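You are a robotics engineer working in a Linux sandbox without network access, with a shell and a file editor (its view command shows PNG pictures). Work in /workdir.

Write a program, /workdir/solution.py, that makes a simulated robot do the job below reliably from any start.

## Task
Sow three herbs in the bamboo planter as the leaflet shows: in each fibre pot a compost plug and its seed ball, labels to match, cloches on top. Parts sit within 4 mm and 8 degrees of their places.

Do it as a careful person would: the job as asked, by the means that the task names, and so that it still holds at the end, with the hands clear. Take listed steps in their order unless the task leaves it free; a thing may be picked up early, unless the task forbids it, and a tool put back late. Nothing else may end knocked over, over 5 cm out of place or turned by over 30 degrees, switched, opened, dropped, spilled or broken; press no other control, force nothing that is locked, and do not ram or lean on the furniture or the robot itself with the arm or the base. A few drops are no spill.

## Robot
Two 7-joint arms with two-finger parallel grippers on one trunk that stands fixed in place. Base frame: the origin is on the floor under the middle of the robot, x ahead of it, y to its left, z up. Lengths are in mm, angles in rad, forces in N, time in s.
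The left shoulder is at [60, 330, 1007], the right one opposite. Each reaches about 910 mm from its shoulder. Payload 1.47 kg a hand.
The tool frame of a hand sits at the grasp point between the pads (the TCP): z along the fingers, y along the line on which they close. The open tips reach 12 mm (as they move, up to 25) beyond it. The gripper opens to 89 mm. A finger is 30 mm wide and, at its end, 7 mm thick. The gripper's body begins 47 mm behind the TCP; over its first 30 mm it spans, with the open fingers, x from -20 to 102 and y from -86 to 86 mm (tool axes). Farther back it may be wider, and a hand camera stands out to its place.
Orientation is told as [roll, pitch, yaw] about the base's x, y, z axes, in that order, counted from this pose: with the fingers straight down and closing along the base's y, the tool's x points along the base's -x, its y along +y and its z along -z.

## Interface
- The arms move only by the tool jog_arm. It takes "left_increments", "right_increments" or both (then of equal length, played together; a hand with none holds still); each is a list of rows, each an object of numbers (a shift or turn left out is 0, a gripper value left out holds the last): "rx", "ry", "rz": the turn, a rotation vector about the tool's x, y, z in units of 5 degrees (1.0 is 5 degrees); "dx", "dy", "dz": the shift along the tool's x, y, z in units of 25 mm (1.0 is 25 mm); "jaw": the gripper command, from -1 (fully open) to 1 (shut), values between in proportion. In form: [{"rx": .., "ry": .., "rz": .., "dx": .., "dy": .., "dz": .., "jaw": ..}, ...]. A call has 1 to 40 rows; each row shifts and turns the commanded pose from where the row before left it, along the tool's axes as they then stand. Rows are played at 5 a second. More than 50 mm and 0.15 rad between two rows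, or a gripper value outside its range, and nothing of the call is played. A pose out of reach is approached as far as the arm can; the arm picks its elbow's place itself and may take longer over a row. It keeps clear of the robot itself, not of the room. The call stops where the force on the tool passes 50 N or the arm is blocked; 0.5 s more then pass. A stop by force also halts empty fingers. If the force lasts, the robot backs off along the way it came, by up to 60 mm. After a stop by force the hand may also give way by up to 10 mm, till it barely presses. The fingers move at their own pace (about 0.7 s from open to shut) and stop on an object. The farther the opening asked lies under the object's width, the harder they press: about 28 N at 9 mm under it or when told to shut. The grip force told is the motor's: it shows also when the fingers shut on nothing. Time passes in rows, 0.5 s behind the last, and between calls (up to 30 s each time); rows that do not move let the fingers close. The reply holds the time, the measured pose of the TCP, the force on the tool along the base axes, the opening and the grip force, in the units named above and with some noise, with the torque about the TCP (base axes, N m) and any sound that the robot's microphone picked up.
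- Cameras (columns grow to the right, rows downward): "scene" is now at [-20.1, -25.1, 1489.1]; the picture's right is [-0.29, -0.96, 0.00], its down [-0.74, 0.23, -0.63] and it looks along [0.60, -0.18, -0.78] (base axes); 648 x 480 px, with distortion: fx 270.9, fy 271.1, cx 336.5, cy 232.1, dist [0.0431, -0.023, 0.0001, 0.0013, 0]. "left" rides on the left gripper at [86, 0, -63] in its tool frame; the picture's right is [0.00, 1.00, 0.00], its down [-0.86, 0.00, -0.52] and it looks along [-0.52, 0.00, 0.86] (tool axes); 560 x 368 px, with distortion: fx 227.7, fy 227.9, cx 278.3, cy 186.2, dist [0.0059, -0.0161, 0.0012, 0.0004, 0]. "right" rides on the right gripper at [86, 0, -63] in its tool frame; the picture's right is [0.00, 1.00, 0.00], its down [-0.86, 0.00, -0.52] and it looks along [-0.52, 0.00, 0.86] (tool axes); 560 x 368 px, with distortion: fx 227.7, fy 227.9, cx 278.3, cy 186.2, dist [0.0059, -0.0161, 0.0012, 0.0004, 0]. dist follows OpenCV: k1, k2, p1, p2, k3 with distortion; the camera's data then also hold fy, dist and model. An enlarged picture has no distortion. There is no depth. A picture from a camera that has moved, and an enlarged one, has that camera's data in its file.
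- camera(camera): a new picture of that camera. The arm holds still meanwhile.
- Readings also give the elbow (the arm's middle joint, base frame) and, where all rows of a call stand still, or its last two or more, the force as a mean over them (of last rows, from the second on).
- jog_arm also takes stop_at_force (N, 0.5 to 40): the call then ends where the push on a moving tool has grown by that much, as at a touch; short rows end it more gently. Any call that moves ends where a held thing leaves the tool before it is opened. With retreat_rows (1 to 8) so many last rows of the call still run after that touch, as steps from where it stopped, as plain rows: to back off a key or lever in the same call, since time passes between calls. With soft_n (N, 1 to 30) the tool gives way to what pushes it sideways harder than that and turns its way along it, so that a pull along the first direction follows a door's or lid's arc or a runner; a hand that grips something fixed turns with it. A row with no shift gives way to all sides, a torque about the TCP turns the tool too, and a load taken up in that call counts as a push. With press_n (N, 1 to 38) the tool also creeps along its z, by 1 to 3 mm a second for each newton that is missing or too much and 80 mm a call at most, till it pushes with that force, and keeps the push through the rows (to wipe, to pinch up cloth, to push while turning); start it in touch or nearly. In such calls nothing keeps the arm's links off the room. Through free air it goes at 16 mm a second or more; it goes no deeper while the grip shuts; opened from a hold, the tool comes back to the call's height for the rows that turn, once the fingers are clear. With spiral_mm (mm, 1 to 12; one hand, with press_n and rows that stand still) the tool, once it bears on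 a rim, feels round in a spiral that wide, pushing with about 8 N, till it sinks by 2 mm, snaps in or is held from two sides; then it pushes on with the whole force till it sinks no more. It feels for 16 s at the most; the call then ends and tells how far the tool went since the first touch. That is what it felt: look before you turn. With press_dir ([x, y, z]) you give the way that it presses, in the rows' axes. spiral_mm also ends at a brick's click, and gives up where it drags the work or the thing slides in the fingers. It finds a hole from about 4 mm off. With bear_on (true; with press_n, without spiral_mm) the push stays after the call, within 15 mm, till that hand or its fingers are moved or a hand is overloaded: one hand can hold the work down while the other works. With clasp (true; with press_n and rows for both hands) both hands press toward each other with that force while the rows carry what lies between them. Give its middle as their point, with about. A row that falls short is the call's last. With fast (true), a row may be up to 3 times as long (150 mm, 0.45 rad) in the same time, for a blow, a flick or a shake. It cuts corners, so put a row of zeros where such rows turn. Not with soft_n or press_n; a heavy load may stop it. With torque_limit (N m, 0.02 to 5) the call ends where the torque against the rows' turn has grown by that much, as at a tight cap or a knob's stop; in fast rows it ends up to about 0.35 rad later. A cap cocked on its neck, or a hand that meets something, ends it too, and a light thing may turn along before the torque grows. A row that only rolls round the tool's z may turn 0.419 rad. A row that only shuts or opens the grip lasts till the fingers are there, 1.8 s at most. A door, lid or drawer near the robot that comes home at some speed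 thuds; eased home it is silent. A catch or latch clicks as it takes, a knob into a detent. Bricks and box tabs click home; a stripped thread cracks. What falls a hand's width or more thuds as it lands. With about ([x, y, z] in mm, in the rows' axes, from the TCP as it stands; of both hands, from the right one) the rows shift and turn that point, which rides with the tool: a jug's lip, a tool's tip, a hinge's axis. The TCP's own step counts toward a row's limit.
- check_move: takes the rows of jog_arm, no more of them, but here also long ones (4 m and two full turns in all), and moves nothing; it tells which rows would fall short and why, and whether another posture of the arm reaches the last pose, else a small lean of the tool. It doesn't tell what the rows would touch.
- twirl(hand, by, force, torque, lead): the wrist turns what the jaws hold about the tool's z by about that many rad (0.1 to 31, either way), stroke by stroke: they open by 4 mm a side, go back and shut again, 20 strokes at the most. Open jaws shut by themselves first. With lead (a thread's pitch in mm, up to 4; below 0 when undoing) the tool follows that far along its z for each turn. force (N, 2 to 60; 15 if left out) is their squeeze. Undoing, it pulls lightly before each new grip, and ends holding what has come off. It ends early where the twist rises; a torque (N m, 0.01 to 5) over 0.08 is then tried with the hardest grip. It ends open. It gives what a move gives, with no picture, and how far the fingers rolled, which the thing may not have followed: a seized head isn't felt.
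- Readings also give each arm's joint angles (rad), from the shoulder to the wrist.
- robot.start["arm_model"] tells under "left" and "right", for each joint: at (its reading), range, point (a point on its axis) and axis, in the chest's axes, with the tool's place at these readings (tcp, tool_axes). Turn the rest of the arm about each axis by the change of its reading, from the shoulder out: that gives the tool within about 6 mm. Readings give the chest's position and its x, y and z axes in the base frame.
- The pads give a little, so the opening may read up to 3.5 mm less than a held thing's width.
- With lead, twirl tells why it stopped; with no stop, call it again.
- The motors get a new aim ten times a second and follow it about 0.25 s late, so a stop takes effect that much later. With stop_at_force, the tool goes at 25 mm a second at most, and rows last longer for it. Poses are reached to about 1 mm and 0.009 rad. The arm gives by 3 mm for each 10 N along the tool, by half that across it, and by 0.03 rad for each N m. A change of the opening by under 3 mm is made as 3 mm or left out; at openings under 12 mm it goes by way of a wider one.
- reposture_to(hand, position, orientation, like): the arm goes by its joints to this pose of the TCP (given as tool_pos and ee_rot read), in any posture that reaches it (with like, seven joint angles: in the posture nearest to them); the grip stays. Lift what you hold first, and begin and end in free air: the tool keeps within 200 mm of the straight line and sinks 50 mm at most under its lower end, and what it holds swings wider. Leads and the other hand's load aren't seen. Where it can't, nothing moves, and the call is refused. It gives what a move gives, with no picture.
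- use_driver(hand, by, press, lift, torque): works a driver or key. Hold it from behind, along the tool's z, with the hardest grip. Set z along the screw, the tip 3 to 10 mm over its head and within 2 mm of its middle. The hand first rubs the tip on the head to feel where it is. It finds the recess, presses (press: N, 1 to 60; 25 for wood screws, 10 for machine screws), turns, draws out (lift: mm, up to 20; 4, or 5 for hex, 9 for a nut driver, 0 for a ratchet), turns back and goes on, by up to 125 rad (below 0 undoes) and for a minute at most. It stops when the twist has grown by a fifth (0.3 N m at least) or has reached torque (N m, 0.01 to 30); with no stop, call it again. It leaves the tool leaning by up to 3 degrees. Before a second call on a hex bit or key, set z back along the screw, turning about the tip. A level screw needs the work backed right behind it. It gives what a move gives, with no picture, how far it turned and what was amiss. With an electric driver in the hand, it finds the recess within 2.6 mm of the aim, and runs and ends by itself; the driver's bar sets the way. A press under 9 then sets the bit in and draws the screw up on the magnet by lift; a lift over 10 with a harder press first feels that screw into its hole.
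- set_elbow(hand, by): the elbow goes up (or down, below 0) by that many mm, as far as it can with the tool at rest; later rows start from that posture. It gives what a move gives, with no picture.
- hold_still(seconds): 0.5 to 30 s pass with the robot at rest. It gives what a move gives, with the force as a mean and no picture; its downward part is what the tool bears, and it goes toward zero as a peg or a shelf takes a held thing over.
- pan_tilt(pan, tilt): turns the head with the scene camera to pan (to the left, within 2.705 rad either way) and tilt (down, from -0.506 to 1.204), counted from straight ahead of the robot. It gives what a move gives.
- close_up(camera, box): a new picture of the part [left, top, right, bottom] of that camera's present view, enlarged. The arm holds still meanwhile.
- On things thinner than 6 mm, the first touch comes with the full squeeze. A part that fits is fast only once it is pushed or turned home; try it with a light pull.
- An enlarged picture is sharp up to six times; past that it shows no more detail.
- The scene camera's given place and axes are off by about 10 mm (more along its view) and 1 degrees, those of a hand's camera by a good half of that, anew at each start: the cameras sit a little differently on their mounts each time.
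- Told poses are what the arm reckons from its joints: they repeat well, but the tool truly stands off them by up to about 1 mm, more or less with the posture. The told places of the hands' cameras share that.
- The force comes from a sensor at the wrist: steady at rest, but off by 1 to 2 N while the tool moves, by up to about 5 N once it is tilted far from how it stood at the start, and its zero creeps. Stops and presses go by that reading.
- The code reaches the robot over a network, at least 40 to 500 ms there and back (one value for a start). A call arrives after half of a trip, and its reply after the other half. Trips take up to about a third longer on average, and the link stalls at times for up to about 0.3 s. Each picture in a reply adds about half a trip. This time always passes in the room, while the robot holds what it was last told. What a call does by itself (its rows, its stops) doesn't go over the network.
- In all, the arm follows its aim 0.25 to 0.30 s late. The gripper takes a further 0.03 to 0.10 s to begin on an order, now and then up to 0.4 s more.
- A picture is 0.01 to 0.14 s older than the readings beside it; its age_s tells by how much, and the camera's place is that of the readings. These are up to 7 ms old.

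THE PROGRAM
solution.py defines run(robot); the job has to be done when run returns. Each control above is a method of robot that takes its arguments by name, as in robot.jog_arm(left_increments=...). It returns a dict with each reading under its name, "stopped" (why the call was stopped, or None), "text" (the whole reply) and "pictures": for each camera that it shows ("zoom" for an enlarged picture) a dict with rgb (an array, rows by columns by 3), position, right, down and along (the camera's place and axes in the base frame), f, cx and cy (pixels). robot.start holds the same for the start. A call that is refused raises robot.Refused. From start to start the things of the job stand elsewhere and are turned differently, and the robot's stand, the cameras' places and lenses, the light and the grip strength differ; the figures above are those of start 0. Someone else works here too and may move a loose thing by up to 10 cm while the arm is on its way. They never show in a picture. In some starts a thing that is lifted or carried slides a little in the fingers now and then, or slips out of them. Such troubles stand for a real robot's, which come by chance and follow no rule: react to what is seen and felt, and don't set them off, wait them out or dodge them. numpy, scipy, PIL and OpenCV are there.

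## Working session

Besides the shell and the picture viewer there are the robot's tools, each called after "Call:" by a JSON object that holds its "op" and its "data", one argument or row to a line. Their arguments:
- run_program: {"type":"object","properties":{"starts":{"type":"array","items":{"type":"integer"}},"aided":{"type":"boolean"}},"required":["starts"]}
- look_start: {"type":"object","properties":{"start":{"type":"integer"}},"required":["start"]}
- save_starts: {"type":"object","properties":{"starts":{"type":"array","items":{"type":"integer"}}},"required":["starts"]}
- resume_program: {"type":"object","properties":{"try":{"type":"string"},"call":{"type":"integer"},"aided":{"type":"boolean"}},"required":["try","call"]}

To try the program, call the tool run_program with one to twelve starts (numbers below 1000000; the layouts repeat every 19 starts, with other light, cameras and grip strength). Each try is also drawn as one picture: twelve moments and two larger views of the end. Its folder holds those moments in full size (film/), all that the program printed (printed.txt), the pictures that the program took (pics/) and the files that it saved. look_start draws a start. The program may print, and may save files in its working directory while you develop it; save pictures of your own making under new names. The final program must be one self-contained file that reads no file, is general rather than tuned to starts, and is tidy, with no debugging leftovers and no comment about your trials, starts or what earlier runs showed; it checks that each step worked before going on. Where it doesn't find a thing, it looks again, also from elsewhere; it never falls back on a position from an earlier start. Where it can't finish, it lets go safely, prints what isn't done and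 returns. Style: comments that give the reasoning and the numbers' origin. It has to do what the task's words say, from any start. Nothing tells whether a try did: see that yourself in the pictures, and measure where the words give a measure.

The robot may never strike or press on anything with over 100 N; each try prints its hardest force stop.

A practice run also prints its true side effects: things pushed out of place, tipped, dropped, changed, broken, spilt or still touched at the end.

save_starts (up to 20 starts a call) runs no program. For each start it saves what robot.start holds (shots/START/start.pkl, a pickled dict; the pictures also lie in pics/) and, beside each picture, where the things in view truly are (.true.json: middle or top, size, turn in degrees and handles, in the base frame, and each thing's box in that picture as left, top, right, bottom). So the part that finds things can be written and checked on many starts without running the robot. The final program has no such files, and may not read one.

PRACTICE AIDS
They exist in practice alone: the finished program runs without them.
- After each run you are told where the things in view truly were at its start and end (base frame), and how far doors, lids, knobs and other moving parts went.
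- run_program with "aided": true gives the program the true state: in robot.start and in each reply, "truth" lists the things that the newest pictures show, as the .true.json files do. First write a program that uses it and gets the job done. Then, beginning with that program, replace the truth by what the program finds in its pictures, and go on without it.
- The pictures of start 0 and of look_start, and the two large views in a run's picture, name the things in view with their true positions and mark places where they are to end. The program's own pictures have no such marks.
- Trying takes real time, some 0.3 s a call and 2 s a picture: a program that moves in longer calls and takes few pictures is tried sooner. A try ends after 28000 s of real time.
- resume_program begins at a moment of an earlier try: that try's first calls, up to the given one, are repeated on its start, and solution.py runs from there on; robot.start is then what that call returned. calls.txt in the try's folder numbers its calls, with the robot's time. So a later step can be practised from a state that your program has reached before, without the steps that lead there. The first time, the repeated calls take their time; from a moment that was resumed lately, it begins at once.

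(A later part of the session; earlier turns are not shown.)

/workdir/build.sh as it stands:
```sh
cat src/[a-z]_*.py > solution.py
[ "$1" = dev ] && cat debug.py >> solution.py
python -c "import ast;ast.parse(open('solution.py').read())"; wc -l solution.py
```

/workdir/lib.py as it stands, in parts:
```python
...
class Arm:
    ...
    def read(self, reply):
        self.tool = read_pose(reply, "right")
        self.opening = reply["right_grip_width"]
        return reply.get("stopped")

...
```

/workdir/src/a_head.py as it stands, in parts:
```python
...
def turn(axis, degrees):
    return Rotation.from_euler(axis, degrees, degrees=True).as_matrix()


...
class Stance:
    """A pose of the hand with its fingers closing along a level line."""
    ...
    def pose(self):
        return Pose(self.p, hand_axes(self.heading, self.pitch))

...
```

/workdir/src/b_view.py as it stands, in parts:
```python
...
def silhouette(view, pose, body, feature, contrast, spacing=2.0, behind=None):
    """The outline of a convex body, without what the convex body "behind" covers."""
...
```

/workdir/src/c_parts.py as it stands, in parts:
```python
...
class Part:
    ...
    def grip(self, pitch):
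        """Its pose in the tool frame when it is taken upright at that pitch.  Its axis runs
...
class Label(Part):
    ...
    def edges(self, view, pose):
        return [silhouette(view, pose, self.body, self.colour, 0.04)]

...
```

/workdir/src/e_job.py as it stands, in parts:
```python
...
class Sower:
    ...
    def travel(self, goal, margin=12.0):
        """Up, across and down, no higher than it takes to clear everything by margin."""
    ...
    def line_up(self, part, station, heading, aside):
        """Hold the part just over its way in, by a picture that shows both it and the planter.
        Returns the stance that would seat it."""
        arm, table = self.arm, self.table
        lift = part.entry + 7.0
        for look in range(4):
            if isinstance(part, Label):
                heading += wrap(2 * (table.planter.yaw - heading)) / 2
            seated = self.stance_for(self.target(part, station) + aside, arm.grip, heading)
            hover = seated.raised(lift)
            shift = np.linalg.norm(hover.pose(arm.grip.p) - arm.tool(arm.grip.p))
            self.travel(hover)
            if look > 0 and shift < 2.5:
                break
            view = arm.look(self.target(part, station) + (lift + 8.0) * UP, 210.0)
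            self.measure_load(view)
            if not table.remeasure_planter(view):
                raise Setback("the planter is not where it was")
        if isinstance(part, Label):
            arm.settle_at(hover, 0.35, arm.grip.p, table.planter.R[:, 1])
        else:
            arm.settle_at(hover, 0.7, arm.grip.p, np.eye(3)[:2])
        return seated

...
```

View /workdir/m0.png

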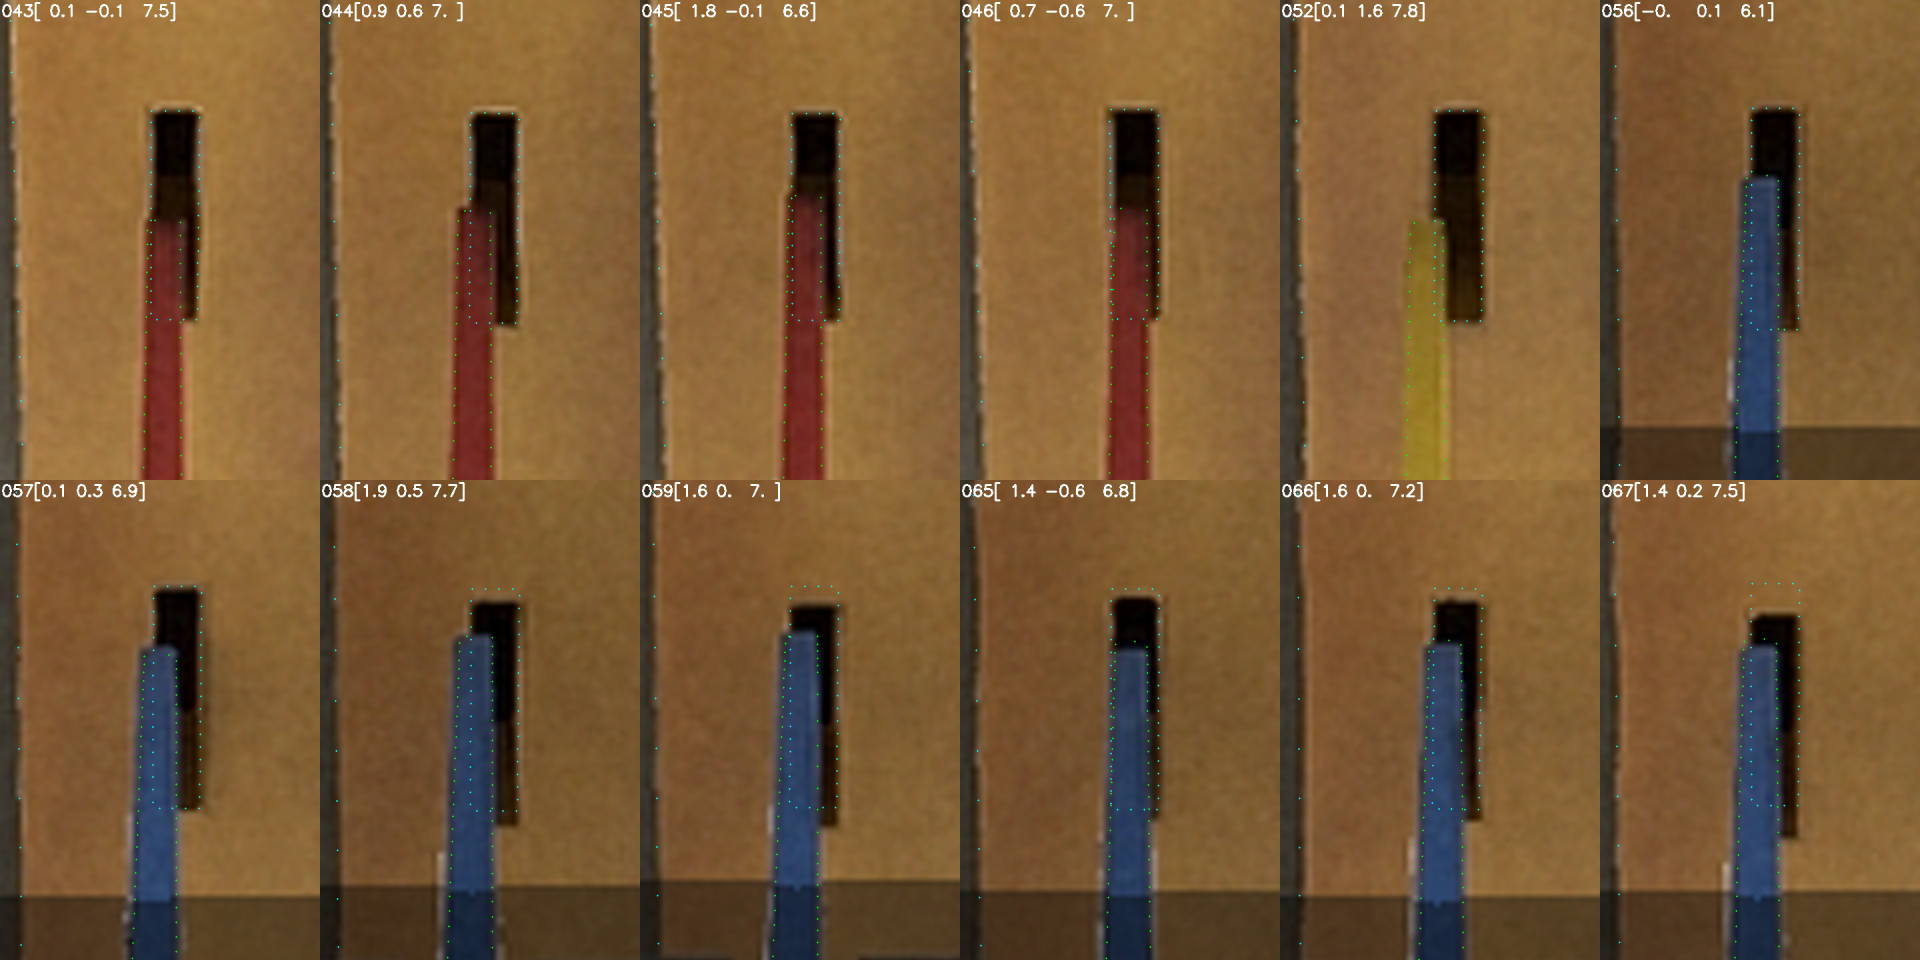

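```bash
cd /workdir && python - <<'E'
import re
def sub(f,a,b):
    s=open(f).read(); assert s.count(a)==1,(f,a,s.count(a)); open(f,'w').write(s.replace(a,b))
sub('src/e_job.py','''            shift = np.linalg.norm(hover.pose(arm.grip.p) - arm.tool(arm.grip.p))
            self.travel(hover)
''','''            # A label would hide its slot from the camera: look with it held back.
            back = turn("z", heading) @ [16.0 * isinstance(part, Label), 0.0, 0.0]
            outlook = Stance(hover.p + back, heading, hover.pitch)
            shift = np.linalg.norm(outlook.pose(arm.grip.p) - arm.tool(arm.grip.p))
''')
sub('src/e_job.py','''            if look > 0 and shift < 2.5:
                break
''','''            if look > 0 and shift < 2.5:
                break
            self.travel(outlook)
''')
sub('src/c_parts.py','''        return [silhouette(view, pose, self.body, self.colour, 0.04)]''','''        return [silhouette(view, pose, self.body, self.colour, 0.04, 1.0)]''')
E
sh build.sh dev
```

```text
1382 solution.py
```

Call:
{"op": "run_program", "data": {
  "starts": [0,1,2],
  "aided": true
}}

```text
start 0: the program ran to its end; ended at 455 s after 243 calls; force stops 0; side effects: none; picture: runs/013_start0/film.png
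truly, at the start (base frame, mm): bamboo planter middle [674.0, -210.0, 757.0], turned -43.0 degrees; fibre pot middle [415.0, -159.0, 769.0], turned -40.0 degrees; compost plug middle [337.0, -95.0, 761.0], turned -16.0 degrees; red seed ball middle [547.0, -326.0, 761.0], turned -36.0 degrees; red basil label middle [666.0, -356.0, 794.0], turned -44.0 degrees; clear cloche middle [720.0, -494.0, 780.0], turned -43.0 degrees; fibre pot middle [475.0, -88.0, 769.0], turned -46.0 degrees; compost plug middle [404.0, -31.0, 761.0], turned -44.0 degrees; yellow seed ball middle [466.0, -267.0, 761.0], turned -36.0 degrees; yellow dill label middle [702.0, -391.0, 794.0], turned -44.0 degrees; clear cloche middle [826.0, -371.0, 780.0], turned -29.0 degrees; fibre pot middle [633.0, 6.0, 769.0], turned -67.0 degrees; compost plug middle [471.0, 27.0, 761.0], turned -17.0 degrees; blue seed ball middle [506.0, -297.0, 761.0], turned -36.0 degrees; blue parsley label middle [630.0, -322.0, 794.0], turned -44.0 degrees; clear cloche middle [847.0, -565.0, 780.0], turned -40.0 degrees
truly, at the end (base frame, mm): bamboo planter middle [674.0, -210.0, 757.0], turned -43.0 degrees; fibre pot middle [602.0, -158.0, 777.0], turned -37.0 degrees; compost plug middle [668.0, -220.0, 772.0], turned -14.0 degrees; red seed ball middle [603.0, -160.0, 791.0], turned -35.0 degrees; red basil label middle [641.0, -117.0, 794.0], turned -43.0 degrees; clear cloche middle [731.0, -279.0, 814.0], turned -40.0 degrees; fibre pot middle [668.0, -219.0, 777.0], turned -18.0 degrees; compost plug middle [734.0, -278.0, 772.0], turned -41.0 degrees; yellow seed ball middle [668.0, -220.0, 791.0], turned -34.0 degrees; yellow dill label middle [706.0, -176.0, 794.0], turned -43.0 degrees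; clear cloche middle [603.0, -158.0, 814.0], turned -57.0 degrees; fibre pot middle [733.0, -279.0, 777.0], turned -64.0 degrees; compost plug middle [603.0, -159.0, 772.0], turned -13.0 degrees; blue seed ball middle [734.0, -279.0, 791.0], turned -34.0 degrees; blue parsley label middle [770.0, -237.0, 794.0], turned -43.0 degrees; clear cloche middle [666.0, -219.0, 814.0], turned -54.0 degrees
compost plug, station 3: the compost plug is not where it was

start 1: the program ran to its end; ended at 322 s after 155 calls; force stops 0; side effects: none; picture: runs/013_start1/film.png
truly, at the start (base frame, mm): bamboo planter middle [675.0, -230.0, 757.0], turned -47.0 degrees; fibre pot middle [362.0, -131.0, 769.0], turned -35.0 degrees; compost plug middle [315.0, -64.0, 761.0], turned -23.0 degrees; red seed ball middle [555.0, -277.0, 761.0], turned -31.0 degrees; red basil label middle [649.0, -365.0, 794.0], turned -45.0 degrees; clear cloche middle [747.0, -478.0, 780.0], turned -50.0 degrees; fibre pot middle [450.0, -68.0, 769.0], turned -31.0 degrees; compost plug middle [389.0, -17.0, 761.0], turned -42.0 degrees; yellow seed ball middle [470.0, -225.0, 761.0], turned -31.0 degrees; yellow dill label middle [684.0, -401.0, 794.0], turned -45.0 degrees; clear cloche middle [818.0, -401.0, 780.0], turned -51.0 degrees; fibre pot middle [550.0, -27.0, 769.0], turned -31.0 degrees; compost plug middle [479.0, 78.0, 761.0], turned -43.0 degrees; blue seed ball middle [512.0, -251.0, 761.0], turned -31.0 degrees; blue parsley label middle [614.0, -330.0, 794.0], turned -45.0 degrees; clear cloche middle [842.0, -550.0, 780.0], turned -50.0 degrees
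truly, at the end (base frame, mm): bamboo planter middle [675.0, -230.0, 757.0], turned -47.0 degrees; fibre pot middle [667.0, -238.0, 777.0], turned -36.0 degrees; compost plug middle [315.0, -64.0, 761.0], turned -23.0 degrees; red seed ball middle [555.0, -277.0, 761.0], turned -31.0 degrees; red basil label middle [649.0, -365.0, 794.0], turned -45.0 degrees; clear cloche middle [747.0, -478.0, 780.0], turned -50.0 degrees; fibre pot middle [607.0, -172.0, 777.0], turned -17.0 degrees; compost plug middle [668.0, -238.0, 772.0], turned -36.0 degrees; yellow seed ball middle [470.0, -225.0, 761.0], turned -31.0 degrees; yellow dill label middle [684.0, -401.0, 794.0], turned -45.0 degrees; clear cloche middle [818.0, -401.0, 780.0], turned -51.0 degrees; fibre pot middle [727.0, -302.0, 777.0], turned -47.0 degrees; compost plug middle [728.0, -302.0, 772.0], turned -44.0 degrees; blue seed ball middle [512.0, -251.0, 761.0], turned -31.0 degrees; blue parsley label middle [614.0, -330.0, 794.0], turned -45.0 degrees; clear cloche middle [842.0, -550.0, 780.0], turned -50.0 degrees
fibre pot, station 2: the fingers did not close on the fibre pot
compost plug, station 3: the compost plug is not where it was
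compost plug, station 3: the compost plug is not where it was
compost plug, station 1: the compost plug is not where it was
compost plug, station 1: no compost plug is to be seen
compost plug, station 1: the compost plug is not where it was
Not done: compost plug at station 1

start 2: the program ran to its end; ended at 275 s after 140 calls; force stops 0; side effects: none; picture: runs/013_start2/film.png
truly, at the start (base frame, mm): bamboo planter middle [650.0, -238.0, 757.0], turned -51.0 degrees; fibre pot middle [393.0, -155.0, 769.0], turned -65.0 degrees; compost plug middle [311.0, -63.0, 761.0], turned -13.0 degrees; red seed ball middle [531.0, -322.0, 761.0], turned -44.0 degrees; red basil label middle [626.0, -399.0, 794.0], turned -52.0 degrees; clear cloche middle [736.0, -513.0, 780.0], turned -48.0 degrees; fibre pot middle [475.0, -97.0, 769.0], turned -37.0 degrees; compost plug middle [407.0, -55.0, 761.0], turned -38.0 degrees; yellow seed ball middle [459.0, -253.0, 761.0], turned -44.0 degrees; yellow dill label middle [657.0, -438.0, 794.0], turned -52.0 degrees; clear cloche middle [848.0, -357.0, 780.0], turned -48.0 degrees; fibre pot middle [542.0, -25.0, 769.0], turned -34.0 degrees; compost plug middle [487.0, 55.0, 761.0], turned -9.0 degrees; blue seed ball middle [495.0, -288.0, 761.0], turned -44.0 degrees; blue parsley label middle [595.0, -360.0, 794.0], turned -52.0 degrees; clear cloche middle [867.0, -540.0, 780.0], turned -28.0 degrees
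truly, at the end (base frame, mm): bamboo planter middle [650.0, -238.0, 757.0], turned -51.0 degrees; fibre pot middle [587.0, -177.0, 777.0], turned -55.0 degrees; compost plug middle [311.0, -63.0, 761.0], turned -13.0 degrees; red seed ball middle [531.0, -322.0, 761.0], turned -44.0 degrees; red basil label middle [626.0, -399.0, 794.0], turned -52.0 degrees; clear cloche middle [736.0, -513.0, 780.0], turned -48.0 degrees; fibre pot middle [697.0, -315.0, 777.0], turned -58.0 degrees; compost plug middle [642.0, -245.0, 772.0], turned -42.0 degrees; yellow seed ball middle [459.0, -253.0, 761.0], turned -44.0 degrees; yellow dill label middle [657.0, -438.0, 794.0], turned -52.0 degrees; clear cloche middle [848.0, -357.0, 780.0], turned -48.0 degrees; fibre pot middle [642.0, -245.0, 777.0], turned -39.0 degrees; compost plug middle [696.0, -315.0, 772.0], turned -13.0 degrees; blue seed ball middle [495.0, -288.0, 761.0], turned -44.0 degrees; blue parsley label middle [595.0, -360.0, 794.0], turned -52.0 degrees; clear cloche middle [867.0, -540.0, 780.0], turned -28.0 degrees
compost plug, station 3: the compost plug is not where it was
compost plug, station 3: the compost plug is not where it was
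compost plug, station 1: the compost plug is not where it was
compost plug, station 1: the compost plug is not where it was
compost plug, station 1: the compost plug is not where it was
Not done: compost plug at station 1
```

```bash
cd /workdir && for s in 0 1 2; do echo == $s; grep -E "PRINT|INSPECT|PLAN|misfit|fit .*plug" runs/013_start$s/log.txt | cut -c1-170; done; ls runs/013_start2/*Plug*take* runs/013_start1/*Plug*take*
```

```text
== 0
[17 30s] misfit [0.33 0.22 0.27 0.23]
[18 48s] PLAN fibre pot 2 [633.   8. 739.] pitch 0 135 137
[30 75s] INSPECT fibre pot 2 1.18 [ 1.17 -0.15] 0.3
[31 76s] PLAN fibre pot 1 [474. -87. 739.] pitch 0 105 137
[44 100s] INSPECT fibre pot 1 1.4 [ 1.38 -0.24] 0.7
[45 102s] PLAN fibre pot 0 [ 416. -158.  739.] pitch 0 135 137
[57 123s] INSPECT fibre pot 0 0.54 [0.54 0.02] 0.6
[58 124s] PLAN compost plug 2 [472.  27. 739.] pitch 0 135 137
[60 127s]   fit 20 compost plug m 0.00 seen 1.00 d [0. 0. 0.] tilt 0.0 | est-true [-27.71  74.54  -0.32] tilt 0
[60 127s]   fit 20 compost plug m 0.15 seen 0.53 d [ 3.9  -0.24 -0.01] tilt 0.0 | est-true [34.19 -0.7  -0.33] tilt 0
[60 127s] PRINT compost plug, station 3: the compost plug is not where it was
[62 131s] PLAN compost plug 2 [404. -30. 739.] pitch 0 135 137
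[64 134s]   fit 21 compost plug m 1.00 seen 1.00 d [-0.35  0.05  0.32] tilt 0.0 | est-true [-0.16  0.9   0.02] tilt 0
[69 145s]   fit 22 compost plug m 1.00 seen 0.82 d [-0.45  0.21  0.58] tilt 0.3 | est-true [-0.16  0.66  0.23] tilt 0
[73 152s]   fit 23 compost plug m 0.96 seen 1.00 d [0.88 0.26 0.05] tilt 0.6 | est-true [-0.56  1.04 -0.27] tilt 0
[73 152s] INSPECT compost plug 2 1.04 [0.7  0.78] 0.6
[74 154s] PLAN compost plug 1 [337. -95. 739.] pitch 0 135 137
[77 160s]   fit 24 compost plug m 1.00 seen 1.00 d [-0.4   0.11  0.28] tilt 0.0 | est-true [-0.25  0.56 -0.05] tilt 0
[82 170s]   fit 25 compost plug m 1.00 seen 0.82 d [-0.27  0.49  0.5 ] tilt 0.4 | est-true [0.68 0.84 0.15] tilt 1
[87 179s]   fit 26 compost plug m 0.84 seen 1.00 d [ 0.35 -1.65  0.02] tilt 0.5 | est-true [-0.65  1.27 -0.3 ] tilt 0
[87 179s] INSPECT compost plug 1 1.84 [ 1.57 -0.96] 0.5
[89 181s] PLAN compost plug 0 [498. -45. 739.] pitch 0 135 137
[91 185s]   fit 28 compost plug m 1.00 seen 1.00 d [ 1.12 -1.94  0.29] tilt 0.0 | est-true [-0.7   1.05 -0.05] tilt 0
[93 187s]   fit 29 compost plug m 1.00 seen 1.00 d [-0.11 -0.03  0.29] tilt 0.0 | est-true [-0.81  1.01  0.23] tilt 0
[98 196s]   fit 30 compost plug m 0.98 seen 0.82 d [-0.8   0.37  0.37] tilt 0.5 | est-true [-0.37  1.05  0.45] tilt 0
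[102 203s]   fit 31 compost plug m 0.82 seen 1.00 d [ 0.17 -0.86  0.03] tilt 0.5 | est-true [-0.58  1.01 -0.28] tilt 0
[102 203s] INSPECT compost plug 0 1.02 [ 0.9  -0.48] 0.5
[103 205s] PLAN blue seed ball 2 [ 507. -296.  751.] pitch 0 135 137
[114 224s] INSPECT blue seed ball 2 1.8 [1.69 0.61] 0.0
[115 226s] PLAN yellow seed ball 1 [ 467. -267.  751.] pitch 0 135 137
[126 245s] INSPECT yellow seed ball 1 2.33 [ 2.   -1.19] 0.0
[127 247s] PLAN red seed ball 0 [ 547. -326.  751.] pitch 0 135 137
[138 266s] INSPECT red seed ball 0 0.87 [ 0.67 -0.55] 0.0
[139 268s] PLAN red label 0 [ 665. -355.  747.] pitch 0 141 137
[151 289s] INSPECT red label 0 0.55 [-0.01 -0.55] 0.2
[152 291s] PLAN yellow label 1 [ 703. -392.  747.] pitch 0 137 137
[166 314s] INSPECT yellow label 1 0.29 [0.05 0.29] 0.9
[167 316s] PLAN blue label 2 [ 633. -323.  747.] pitch 15 139 137
[181 339s] INSPECT blue label 2 0.65 [ 0.63 -0.15] 0.3
[182 341s] PLAN cloche 0 [ 828. -371.  739.] pitch 20 165 137
[194 364s] INSPECT cloche 0 0.68 [0.45 0.51] 0.3
[195 366s] PLAN cloche 1 [ 847. -563.  739.] pitch 35 150 137
[228 426s] INSPECT cloche 1 0.41 [-0.27 -0.31] 1.5
[230 428s] PLAN cloche 2 [ 721. -494.  739.] pitch 0 135 137
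[242 450s] INSPECT cloche 2 1.16 [ 0.98 -0.63] 0.7
== 1
[16 31s] misfit [0.48 0.89 0.62 0.49]
[17 48s] PLAN fibre pot 2 [546. -26. 738.] pitch 0 135 118
[32 76s] INSPECT fibre pot 2 0.36 [-0.07 -0.35] 0.5
[33 78s] PLAN fibre pot 1 [448. -68. 738.] pitch 0 135 133
[38 86s] PRINT fibre pot, station 2: the fingers did not close on the fibre pot
[41 91s] PLAN fibre pot 1 [ 362. -132.  738.] pitch 0 135 133
[53 112s] INSPECT fibre pot 1 0.81 [ 0.77 -0.23] 0.5
[59 123s] PLAN fibre pot 0 [447. -67. 738.] pitch 0 135 148
[73 149s] INSPECT fibre pot 0 0.66 [-0.62 -0.2 ] 0.4
[74 151s] PLAN compost plug 2 [ 721. -290.  772.] pitch 0 210 133
[76 155s]   fit 25 compost plug m 0.11 seen 1.00 d [ 5.32 -0.6  -0.  ] tilt 0.0 | est-true [ 337.76 -273.6    32.28] tilt 0
[76 155s]   fit 25 compost plug m 0.15 seen 1.00 d [0.25 0.45 0.  ] tilt 0.0 | est-true [ 347.69 -278.54   32.29] tilt 0
[76 155s]   fit 25 compost plug m 0.14 seen 0.90 d [ 4.13  0.77 -0.  ] tilt 0.0 | est-true [ 302.57 -281.23   32.28] tilt 0
[76 155s] PRINT compost plug, station 3: the compost plug is not where it was
[78 158s] PLAN compost plug 2 [ 615. -177.  772.] pitch 0 60 133
[80 165s]   fit 26 compost plug m 0.09 seen 1.00 d [0.07 4.19 0.  ] tilt 0.0 | est-true [ 226.54 -156.05   32.29] tilt 0
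[80 165s]   fit 26 compost plug m 0.18 seen 1.00 d [0.32 0.78 0.  ] tilt 0.0 | est-true [ 211.79 -164.46   32.29] tilt 0
[80 165s]   fit 26 compost plug m 0.20 seen 0.40 d [-5.87 -4.25 -0.01] tilt 0.0 | est-true [ 256.59 -224.49   32.28] tilt 0
[80 165s] PRINT compost plug, station 3: the compost plug is not where it was
[82 168s] PLAN compost plug 2 [473.  81. 738.] pitch 0 135 133
[84 172s]   fit 27 compost plug m 1.00 seen 1.00 d [ 2.95 -2.75  0.35] tilt 0.0 | est-true [-2.73  0.55 -1.35] tilt 0
[86 174s]   fit 28 compost plug m 0.99 seen 1.00 d [ 0.26 -0.1   0.28] tilt 0.0 | est-true [-2.47  0.45 -1.07] tilt 0
[91 185s]   fit 29 compost plug m 0.97 seen 0.80 d [0.8  0.92 0.57] tilt 0.3 | est-true [-0.95  0.58 -0.66] tilt 0
[95 192s]   fit 30 compost plug m 0.97 seen 1.00 d [-0.45  0.89  0.08] tilt 1.0 | est-true [-2.39  1.96 -1.61] tilt 0
[95 192s] INSPECT compost plug 2 0.64 [-0.58  0.27] 1.0
[103 208s] PLAN compost plug 1 [386. -16. 738.] pitch 0 135 133
[105 212s]   fit 35 compost plug m 0.99 seen 1.00 d [ 1.24 -1.05  0.33] tilt 0.0 | est-true [-1.84 -0.51 -1.36] tilt 0
[107 213s]   fit 36 compost plug m 1.00 seen 1.00 d [0.41 0.01 0.21] tilt 0.0 | est-true [-1.44 -0.5  -1.15] tilt 0
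[112 224s]   fit 37 compost plug m 0.99 seen 0.80 d [0.68 0.72 0.45] tilt 0.3 | est-true [-1.27  0.39 -1.4 ] tilt 0
[116 231s]   fit 38 compost plug m 0.91 seen 1.00 d [-0.14  0.12  0.06] tilt 0.9 | est-true [-2.16  2.14 -1.62] tilt 0
[116 231s] INSPECT compost plug 1 0.16 [ 0.15 -0.05] 0.9
[126 252s] PLAN compost plug 0 [ 610. -177.  772.] pitch 0 135 133
[128 257s]   fit 44 compost plug m 0.14 seen 1.00 d [ 2.82 -3.26 -0.  ] tilt 0.0 | est-true [-55.14  57.77  21.31] tilt 0
[128 257s]   fit 44 compost plug m 0.13 seen 1.00 d [-1.05  0.4   0.  ] tilt 0.0 | est-true [-56.01  56.42  21.31] tilt 0
[128 257s] PRINT compost plug, station 1: the compost plug is not where it was
[140 284s] PRINT compost plug, station 1: no compost plug is to be seen
[151 310s] PLAN compost plug 0 [ 610. -177.  772.] pitch 0 120 133
[153 317s]   fit 56 compost plug m 0.09 seen 1.00 d [ 0.54 -2.25 -0.  ] tilt 0.0 | est-true [-57.08  59.05  21.3 ] tilt 0
[153 317s]   fit 56 compost plug m 0.16 seen 1.00 d [0.32 1.31 0.  ] tilt 0.0 | est-true [-57.31  55.61  21.31] tilt 0
[153 317s] PRINT compost plug, station 1: the compost plug is not where it was
[154 319s] PRINT Not done: compost plug at station 1
== 2
[16 27s] misfit [0.34 0.72 0.56 0.31]
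[17 44s] PLAN fibre pot 2 [475. -97. 739.] pitch 0 135 114
[30 71s] INSPECT fibre pot 2 1.2 [ 0.81 -0.89] 0.5
[31 72s] PLAN fibre pot 1 [541. -23. 739.] pitch 0 135 129
[44 94s] INSPECT fibre pot 1 0.26 [0.16 0.21] 0.2
[45 96s] PLAN fibre pot 0 [ 395. -155.  739.] pitch 0 135 144
[59 118s] INSPECT fibre pot 0 0.42 [0.42 0.01] 0.3
[60 119s] PLAN compost plug 2 [ 693. -302.  773.] pitch 0 180 129
[62 123s]   fit 21 compost plug m 0.09 seen 1.00 d [-1.67 -3.71  0.  ] tilt 0.0 | est-true [ 284.66 -250.59   33.1 ] tilt 0
[62 123s]   fit 21 compost plug m 0.23 seen 1.00 d [ 0.5  -1.33  0.01] tilt 0.0 | est-true [ 301.83 -260.21   33.1 ] tilt 0
[62 123s] PRINT compost plug, station 3: the compost plug is not where it was
[64 126s] PLAN compost plug 2 [ 596. -182.  773.] pitch 0 135 129
[66 129s]   fit 22 compost plug m 0.18 seen 1.00 d [-1.03 -1.64  0.  ] tilt 0.0 | est-true [ 187.78 -128.68   33.13] tilt 0
[66 129s]   fit 22 compost plug m 0.19 seen 1.00 d [-1.1   1.09  0.01] tilt 0.0 | est-true [ 187.72 -128.95   33.14] tilt 0
[66 129s] PRINT compost plug, station 3: the compost plug is not where it was
[68 132s] PLAN compost plug 2 [488.  55. 739.] pitch 0 135 129
[70 136s]   fit 23 compost plug m 0.99 seen 1.00 d [-1.54  0.96  0.36] tilt 0.0 | est-true [-0.59  0.83 -0.51] tilt 0
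[71 136s]   fit 24 compost plug m 0.99 seen 1.00 d [ 0.2  -0.21  0.29] tilt 0.0 | est-true [-0.4   0.62 -0.22] tilt 0
[76 146s]   fit 25 compost plug m 0.99 seen 0.82 d [ 0.6  -0.2   0.04] tilt 0.2 | est-true [-0.11  1.07 -1.  ] tilt 1
[83 157s]   fit 26 compost plug m 0.90 seen 1.00 d [-2.25 -0.79  0.08] tilt 1.0 | est-true [-0.83  1.01 -0.79] tilt 0
[83 157s] INSPECT compost plug 2 2.25 [-0.45 -2.2 ] 1.0
[89 167s] PLAN compost plug 1 [406. -53. 739.] pitch 0 135 129
[91 172s]   fit 30 compost plug m 0.99 seen 1.00 d [ 0.36 -1.34  0.36] tilt 0.0 | est-true [-1.04  0.76 -0.5 ] tilt 0
[96 182s]   fit 31 compost plug m 0.97 seen 0.80 d [ 0.13 -0.58  0.28] tilt 0.3 | est-true [-0.06  0.42 -0.87] tilt 0
[100 189s]   fit 32 compost plug m 0.95 seen 1.00 d [-0.27  1.35  0.08] tilt 0.9 | est-true [-0.33  1.37 -0.79] tilt 0
[100 189s] INSPECT compost plug 1 1.09 [-0.86  0.66] 0.9
[110 209s] PLAN compost plug 0 [ 591. -181.  773.] pitch 0 120 129
[112 215s]   fit 38 compost plug m 0.16 seen 1.00 d [ 1.48 -3.55 -0.  ] tilt 0.0 | est-true [-49.13  59.96  22.13] tilt 0
[112 215s]   fit 38 compost plug m 0.15 seen 1.00 d [ 0.63 -0.73  0.  ] tilt 0.0 | est-true [-49.98  56.79  22.14] tilt 0
[112 215s] PRINT compost plug, station 1: the compost plug is not where it was
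[123 236s] PLAN compost plug 0 [ 592. -181.  773.] pitch 0 120 129
[125 242s]   fit 44 compost plug m 0.19 seen 1.00 d [ 0.97 -3.92 -0.  ] tilt 0.0 | est-true [-49.19  59.96  22.12] tilt 0
[125 242s]   fit 44 compost plug m 0.15 seen 1.00 d [-0.19 -0.7   0.  ] tilt 0.0 | est-true [-50.35  57.18  22.12] tilt 0
[125 242s] PRINT compost plug, station 1: the compost plug is not where it was
[136 264s] PLAN compost plug 0 [ 592. -182.  773.] pitch 0 120 129
[138 270s]   fit 50 compost plug m 0.15 seen 1.00 d [ 0.94 -3.77 -0.  ] tilt 0.0 | est-true [-49.34  59.72  22.13] tilt 0
[138 270s]   fit 50 compost plug m 0.12 seen 1.00 d [-0.26 -0.29  0.  ] tilt 0.0 | est-true [-50.54  57.2   22.13] tilt 0
[138 270s] PRINT compost plug, station 1: the compost plug is not where it was
[139 272s] PRINT Not done: compost plug at station 1
runs/013_start1/025_Plug2_take.pkl
runs/013_start1/026_Plug2_take.pkl
runs/013_start1/027_Plug2_take.pkl
runs/013_start1/028_Plug2_take.pkl
runs/013_start1/035_Plug1_take.pkl
runs/013_start1/036_Plug1_take.pkl
runs/013_start1/044_Plug0_take.pkl
runs/013_start1/056_Plug0_take.pkl
runs/013_start2/021_Plug2_take.pkl
runs/013_start2/022_Plug2_take.pkl
runs/013_start2/023_Plug2_take.pkl
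runs/013_start2/024_Plug2_take.pkl
runs/013_start2/030_Plug1_take.pkl
runs/013_start2/038_Plug0_take.pkl
runs/013_start2/044_Plug0_take.pkl
runs/013_start2/050_Plug0_take.pkl
```

```bash
cd /workdir && awk '/^\[33 /{f=1} /^\[42 /{f=0} f' runs/013_start1/log.txt | cut -c1-220; echo; awk '/^\[195 /{f=1} /^\[229 /{f=0} f' runs/013_start0/log.txt | cut -c1-200; grep SURVEY runs/013_start*/log.txt | cut -c1-1200
```

```text
[33 78s]   jaws 78.0 77.9 0.0
[33 78s] PLAN fibre pot 1 [448. -68. 738.] pitch 0 135 133
[34 81s]   move [448.4 -68.1 836.6] 135 0.0 top 856 {'pace': 45.0} err [-0.   0.1 -0.1] [-0.2 -0.   0.1] q [-0.3  0.3  0.9  2.2 -0.4  0.8  1.6] F [-0.5, -0.1, 0.5] 
[35 81s]   fit 15 fibre pot m 0.89 seen 1.00 d [-0.68  0.62 -0.02] tilt 0.0 | est-true [-2.27  0.5  -1.7 ] tilt 0
[36 84s]   move [447.7 -67.5 801.6] 135 0.0 top 802 {'pace': 6.0, 'touch': 4.0} err [ 0.1 -0.1  0.1] [-0.2 -0.   0.1] q [-0.3  0.4  0.9  2.2 -0.5  0.7  1.7] F [-0.3, 0.3, 0.5] 
[37 85s]   jaws 62.0 61.9 0.0
[38 86s]   jaws 53.0 53.2 5.9
[38 86s] PRINT fibre pot, station 2: the fingers did not close on the fibre pot
[39 88s]   jaws 70.0 69.5 0.1
[40 90s]   move [447.7 -67.7 891.8] 135 0.2 top 892 {'pace': 15.0} err [ 0.2 -0.2 -0. ] [-0. -0.  0.] q [-0.4  0.2  1.   2.2 -0.2  0.9  1.5] F [-0.4, 0.3, 0.6] 
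[41 91s]   jaws 78.0 77.5 0.1
[41 91s] PLAN fibre pot 1 [ 362. -132.  738.] pitch 0 135 133

[195 366s]   jaws 44.0 43.6 0.1
[195 366s] PLAN cloche 1 [ 847. -563.  739.] pitch 35 150 137
[196 370s]   move [ 844.4 -561.7  865.3] 150 35.0 top 913 {'pace': 45.0} err [-0.3 -0.4  0.2] [0.1 0.2 0. ] q [-0.5  1.1  0.5  1.  -0.9  0.7  0.7] F [-0.4, -0.2, 0.1] 
[197 370s]   fit 55 cloche m 0.97 seen 0.84 d [ 0.52 -1.01  0.11] tilt 0.0 | est-true [ 0.92  0.56 -0.67] tilt 0
[198 373s]   move [ 844.9 -562.7  834.4] 150 35.0 top 834 {'pace': 6.0, 'touch': 4.0} err [-0.7  0.2  0.1] [0.1 0.2 0. ] q [-0.5  1.1  0.4  1.  -0.9  0.6  0.7] F [-0.2, 0.0, -0.2] 
[199 375s]   jaws 10.0 17.5 19.8
[200 377s]   move [ 844.2 -562.6  868.5] 150 34.8 top 868 {'pace': 12.0} err [-0.2  0.3 -0.1] [ 0.1 -0.   0.1] q [-0.5  1.1  0.5  1.  -0.8  0.7  0.7] F [-0.1, 0.0, -0.8] 
[201 382s]   move [ 664.  -214.3  907.4] 137 34.8 top 957 {'pace': 30.0} err [ 0.2  0.1 -1.5] [-0.  -0.1 -0. ] q [-0.1  0.4  0.5  1.8 -1.   0.9  1.7] F [-0.6, -0.3, -0.3] 
[202 382s]   fit 56 cloche m 0.86 seen 0.40 d [-1.3   1.1  -0.25] tilt 1.4 | est-true [ 0.46 -0.24  3.63] tilt 0
[202 382s]   planter True [ 674.2  -209.36  773.18] -42.75
[203 384s]   move [ 663.1 -213.9  907.5] 137 36.4 top 907 {} err [-0.   0.4 -0.4] [-0.2 -0.2 -0.1] q [-0.1  0.4  0.5  1.8 -1.1  0.9  1.8] F [-0.5, -0.2, -0.7] 
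[204 387s]    reply ["stopped in row 11 (right hand): the force on the tool changed by as much as was asked; the commanded pose now lies on the row's line, as far along as the tool g"] [663.6, -214.2,
[204 387s]   move [ 663.1 -213.9  868.5] 137 36.4 top 868 {'pace': 4.0, 'touch': 3.0} err [ 0.5 -0.3  4.6] [-0.2 -0.2 -0.1] q [-0.1  0.5  0.5  1.8 -1.1  0.9  1.8] F [-0.3, 0.5, -0.9] STOPPED
[205 389s]   move [ 663.1 -213.9  907.5] 137 36.4 top 907 {'pace': 12.0} err [0.2 1.  0.6] [-0.2 -0.2 -0.2] q [-0.1  0.4  0.5  1.8 -1.1  0.9  1.8] F [0.1, -0.5, -0.7] 
[206 389s]   fit 57 cloche m 0.83 seen 0.40 d [-1.34  1.17 -0.22] tilt 1.0 | est-true [1.08 0.83 3.65] tilt 0
[206 389s]   planter True [ 674.28 -209.28  773.18] -42.8
[207 391s]   move [ 662.9 -213.4  907.6] 137 37.7 top 908 {} err [-0.2 -0.4  0.3] [-0.  -0.  -0.2] q [-0.1  0.4  0.5  1.8 -1.1  0.9  1.8] F [-0.4, -0.2, -0.6] 
[208 394s]    reply ["stopped in row 11 (right hand): the force on the tool changed by as much as was asked; the commanded pose now lies on the row's line, as far along as the tool g"] [663.2, -213.9,
[208 394s]   move [ 662.9 -213.4  868.6] 137 37.7 top 869 {'pace': 4.0, 'touch': 3.0} err [ 0.3 -0.5  4.4] [-0.  -0.  -0.1] q [-0.1  0.5  0.5  1.8 -1.2  0.9  1.9] F [0.0, 0.1, -0.6] STOPPED
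[209 396s]   move [ 662.9 -213.4  907.6] 137 37.7 top 908 {'pace': 12.0} err [-0.2  0.   0.2] [-0.  -0.  -0.1] q [-0.1  0.4  0.5  1.8 -1.1  0.9  1.8] F [-0.3, -0.5, -0.5] 
[210 396s]   fit 58 cloche m 0.79 seen 0.38 d [-1.02  0.91 -0.17] tilt 0.9 | est-true [ 0.75 -0.15  3.69] tilt 0
[210 396s]   planter True [ 674.23 -209.34  773.18] -42.77
[211 398s]   move [ 663.1 -212.7  907.7] 137 38.7 top 908 {} err [0.1 0.2 0.1] [-0.   0.1 -0.2] q [-0.1  0.4  0.5  1.8 -1.1  0.9  1.8] F [-0.3, -0.1, -0.8] 
[212 401s]    reply ["stopped in row 11 (right hand): the force on the tool changed by as much as was asked; the commanded pose now lies on the row's line, as far along as the tool g"] [664.3, -212.9,
[212 401s]   move [ 663.1 -212.7  868.7] 137 38.7 top 869 {'pace': 4.0, 'touch': 3.0} err [ 1.2 -0.2  4.1] [-0.  -0.  -0.1] q [-0.1  0.5  0.5  1.8 -1.2  0.9  1.9] F [-0.3, 0.2, -0.1] STOPPED
[213 403s]   move [ 663.1 -212.7  907.7] 137 38.7 top 908 {'pace': 12.0} err [-0.3 -0.4 -0.4] [ 0.   0.2 -0.2] q [-0.1  0.4  0.5  1.8 -1.1  0.9  1.8] F [0.0, -0.4, -0.6] 
[214 403s]   fit 59 cloche m 0.79 seen 0.38 d [-0.7   0.71 -0.19] tilt 0.8 | est-true [0.05 0.07 2.73] tilt 0
[214 403s]   planter True [ 674.26 -209.3   773.18] -42.78
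[215 404s]   move [ 662.  -213.6  907.8] 137 39.4 top 908 {} err [ 0.6 -0.4  0.2] [ 0.3  0.1 -0.2] q [-0.1  0.4  0.5  1.8 -1.1  0.9  1.8] F [-0.3, 0.1, -0.9] 
[216 408s]    reply ["stopped in row 12 (right hand): the force on the tool changed by as much as was asked; the commanded pose now lies on the row's line, as far along as the tool g"] [663.3, -213.3,
[216 408s]   move [ 662.  -213.6  868.8] 137 39.4 top 869 {'pace': 4.0, 'touch': 3.0} err [1.3 0.3 4. ] [ 0.3 -0.3 -0. ] q [-0.   0.5  0.5  1.9 -1.2  0.9  1.9] F [-0.1, -0.4, -0.1] STOPPED
[217 410s]   move [ 662.  -213.6  907.8] 137 39.4 top 908 {'pace': 12.0} err [-0.5  0.6 -0.3] [ 0.2 -0.2  0. ] q [-0.1  0.4  0.5  1.9 -1.1  0.9  1.8] F [-0.2, -0.1, -0.4] 
[218 411s]   move [ 663.4 -212.1  907.8] 137 39.4 top 908 {} err [-0.  -0.5 -0.5] [-0.3 -0.1 -0.1] q [-0.1  0.4  0.5  1.8 -1.1  0.9  1.8] F [-0.2, -0.5, -0.4] 
[219 411s]   fit 60 cloche m 0.69 seen 0.38 d [-0.86  0.51 -0.21] tilt 0.5 | est-true [ 0.59 -0.02  2.72] tilt 1
[219 411s]   planter True [ 674.16 -209.4   773.18] -42.75
[220 413s]   move [ 663.3 -211.9  907.9] 137 40.2 top 908 {} err [0.2 0.5 0.3] [ 0.  -0.1 -0. ] q [-0.   0.4  0.5  1.8 -1.1  0.9  1.8] F [-0.3, 0.1, -0.8] 
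[221 416s]    reply ["stopped in row 11 (right hand): the force on the tool changed by as much as was asked; the commanded pose now lies on the row's line, as far along as the tool g"] [664.2, -211.7,
[221 416s]   move [ 663.3 -211.9  868.9] 137 40.2 top 869 {'pace': 4.0, 'touch': 3.0} err [0.9 0.2 3.6] [ 0.1 -0.1 -0.1] q [-0.   0.5  0.4  1.9 -1.2  0.9  1.9] F [-0.2, -0.2, 0.1] STOPPED
[222 418s]   move [ 663.3 -211.9  907.9] 137 40.2 top 908 {'pace': 12.0} err [ 0.1 -0.7 -0.1] [ 0.  -0.1 -0.1] q [-0.   0.4  0.5  1.8 -1.1  0.9  1.8] F [-0.2, -0.4, -0.5] 
[223 419s]   move [ 661.4 -213.9  907.9] 137 40.2 top 908 {} err [ 0.1 -0.6  0.5] [ 0.1  0.  -0.2] q [-0.   0.4  0.5  1.9 -1.1  0.9  1.8] F [-0.1, -0.4, -1.0] 
[224 419s]   fit 61 cloche m 0.74 seen 0.37 d [-0.34  0.47 -0.49] tilt 0.3 | est-true [0.02 0.36 2.49] tilt 0
[224 419s]   planter True [ 674.19 -209.37  773.18] -42.78
[225 423s]    reply ["stopped in row 11 (right hand): the force on the tool changed by as much as was asked; the commanded pose now lies on the row's line, as far along as the tool g"] [661.2, -214.0,
[225 423s]   move [ 661.3 -214.   869.4] 137 40.5 top 869 {'pace': 4.0, 'touch': 3.0} err [-0.1 -0.   3.1] [ 0.3  0.1 -0. ] q [-0.   0.5  0.4  1.9 -1.2  0.9  1.9] F [0.1, 0.0, -0.2] STOPPED
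[226 424s]   jaws 40.0 39.6 0.1
[227 426s]   move [ 661.2 -214.1  917.4] 137 40.2 top 917 {'pace': 15.0} err [ 0.3 -0.7  0.2] [ 0.1 -0.1  0. ] q [-0.   0.4  0.4  1.9 -1.1  0.9  1.8] F [-0.1, -0.4, -0.5] 
[228 426s]   planter True [ 674.18 -209.39  773.18] -42.77
[228 426s]   fit 62 cloche m 0.94 seen 0.80 d [0.37 0.63 0.05] tilt 1.5 | est-true [ 0.44  1.63 -0.78] tilt 0
[228 426s] INSPECT cloche 1 0.41 [-0.27 -0.31] 1.5
[230 428s]   jaws 44.0 43.6 0.0
[230 428s] PLAN cloche 2 [ 721. -494.  739.] pitch 0 135 137
[231 432s]   move [ 720.5 -493.7  862.2] 135 0.0 top 918 {'pace': 45.0} err [0.1 0.1 0.3] [-0.1  0.  -0.1] q [-0.5  0.9  0.5  1.1 -0.4  1.2  0.7] F [-0.1, -0.2, -0.3] 
[232 432s]   fit 64 cloche m 0.79 seen 1.00 d [-0.18 -0.27 -0.02] tilt 0.0 | est-true [ 0.34  0.08 -0.84] tilt 0
[233 435s]   move [ 720.3 -493.9  831.2] 135 0.0 top 831 {'pace': 6.0, 'touch': 4.0} err [-1.1  0.7  0. ] [-0.2 -0.  -0.1] q [-0.5  0.9  0.5  1.1 -0.4  1.2  0.7] F [-0.3, -0.5, -0.2] 
[234 437s]   jaws 10.0 18.2 20.2
[235 438s]   move [ 719.3 -493.1  865.3] 135 0.2 top 865 {'pace': 12.0} err [-0.5  0.6 -0.7] [ 0. -0.  0.] q [-0.5  0.9  0.5  1.1 -0.4  1.3  0.7] F [-0.3, -0.4, -0.5] 
[236 442s]   move [ 730.4 -276.3  904.3] 137 0.2 top 914 {'pace': 30.0} err [ 0.4 -0.1  1.2] [ 0.3  0.1 -0. ] q [-0.2  0.9  0.5  1.  -0.4  1.3  1. ] F [-0.2, -0.3, -0.6] 
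[237 442s]   fit 65 cloche m 0.92 seen 0.58 d [-1.28  1.01  0.14] tilt 1.2 | est-true [ 0.76  0.03 -0.81] tilt 0
[237 442s]   planter True [ 674.37 -209.46  773.18] -42.8
[238 444s]   move [ 730.7 -276.4  904.2] 137 1.1 top 904 {} err [-0.6 -0.   0.4] [ 0.2  0.  -0. ] q [-0.2  0.8  0.5  1.1 -0.4  1.3  1. ] F [-0.3, -0.3, -0.6] 
[239 447s]   move [ 730.7 -276.4  865.2] 137 1.1 top 865 {'pace': 4.0, 'touch': 3.0} err [-0.4 -0.8  0.7] [ 0.2  0.  -0. ] q [-0.2  0.9  0.5  1.2 -0.4  1.2  1. ] F [-0.3, -0.3, 0.2] 
[240 448s]   jaws 40.0 39.6 0.0
[241 450s]   move [ 730.3 -277.2  910.8] 137 1.0 top 911 {'pace': 15.0} err [ 0.  -0.1  0.6] [ 0.1 -0.1  0. ] q [-0.2  0.8  0.5  1.1 -0.4  1.3  1. ] F [0.1, -0.2, -0.1] 
[242 450s]   planter True [ 674.57 -209.43  773.18] -42.81
[242 450s]   fit 66 cloche m 0.91 seen 1.00 d [-0.04 -0.74  0.02] tilt 0.7 | est-true [ 1.07  0.71 -0.8 ] tilt 0
[242 450s] INSPECT cloche 2 1.16 [ 0.98 -0.63] 0.7
[243 455s]   move [ 494.6 -315.4 1003.2] 150 0.0 top 1003 {'pace': 45.0} err [-0.2  0.2  0.6] [-0.2 -0.1 -0.1] q [-0.6 -0.2  0.6  2.1  0.1  1.2  0.5] F [-0.5, -0.6, -0.1] 
[243 455s] END cpu 26.558398517
runs/013_start0/log.txt:[17 30s] SURVEY [ 674.43 -209.31  773.18] -42.9 mount [  0.65   1.01 -11.43] [-0.31  0.67 -0.18] ['red', 'yellow', 'blue'] [ 856.45 -234.19  739.18] [('fibre pot', [474.0, -87.0, 739.0]), ('fibre pot', [416.0, -158.0, 739.0]), ('fibre pot', [633.0, 8.0, 739.0]), ('compost plug', [472.0, 27.0, 739.0]), ('compost plug', [404.0, -30.0, 739.0]), ('compost plug', [337.0, -95.0, 739.0]), ('cloche', [828.0, -371.0, 739.0]), ('cloche', [847.0, -563.0, 739.0]), ('red seed ball', [547.0, -326.0, 751.0]), ('yellow seed ball', [467.0, -267.0, 751.0]), ('blue seed ball', [507.0, -296.0, 751.0]), ('red label', [665.0, -355.0, 747.0]), ('yellow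 label', [703.0, -392.0, 747.0]), ('blue label', [633.0, -323.0, 747.0])]
runs/013_start1/log.txt:[16 31s] SURVEY [ 673.98 -228.69  771.81] -46.9 mount [ 5.16  0.97 -1.24] [ 0.08  0.08 -0.18] ['red', 'yellow', 'blue'] [674.49 -42.67 737.81] [('fibre pot', [546.0, -26.0, 738.0]), ('fibre pot', [448.0, -68.0, 738.0]), ('fibre pot', [362.0, -132.0, 738.0]), ('compost plug', [473.0, 81.0, 738.0]), ('compost plug', [721.0, -290.0, 772.0]), ('compost plug', [615.0, -177.0, 772.0]), ('cloche', [819.0, -400.0, 738.0]), ('cloche', [842.0, -546.0, 738.0]), ('red seed ball', [554.0, -277.0, 750.0]), ('yellow seed ball', [468.0, -225.0, 750.0]), ('blue seed ball', [511.0, -250.0, 750.0]), ('red label', [650.0, -362.0, 746.0]), ('yellow label', [684.0, -402.0, 746.0]), ('blue label', [614.0, -331.0, 746.0])]
runs/013_start2/log.txt:[16 27s] SURVEY [ 650.32 -238.16  772.64] -50.9 mount [-5.14  3.72 -1.89] [ 0.17  0.13 -0.45] ['red', 'yellow', 'blue'] [ 826.33 -115.45  738.64] [('fibre pot', [475.0, -97.0, 739.0]), ('fibre pot', [541.0, -23.0, 739.0]), ('fibre pot', [395.0, -155.0, 739.0]), ('compost plug', [488.0, 55.0, 739.0]), ('compost plug', [596.0, -182.0, 773.0]), ('compost plug', [693.0, -302.0, 773.0]), ('cloche', [850.0, -357.0, 739.0]), ('cloche', [736.0, -512.0, 739.0]), ('cloche', [868.0, -539.0, 739.0]), ('red seed ball', [531.0, -322.0, 751.0]), ('yellow seed ball', [459.0, -253.0, 751.0]), ('blue seed ball', [495.0, -287.0, 751.0]), ('red label', [627.0, -399.0, 747.0]), ('yellow label', [657.0, -439.0, 747.0]), ('blue label', [595.0, -361.0, 747.0])]
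```

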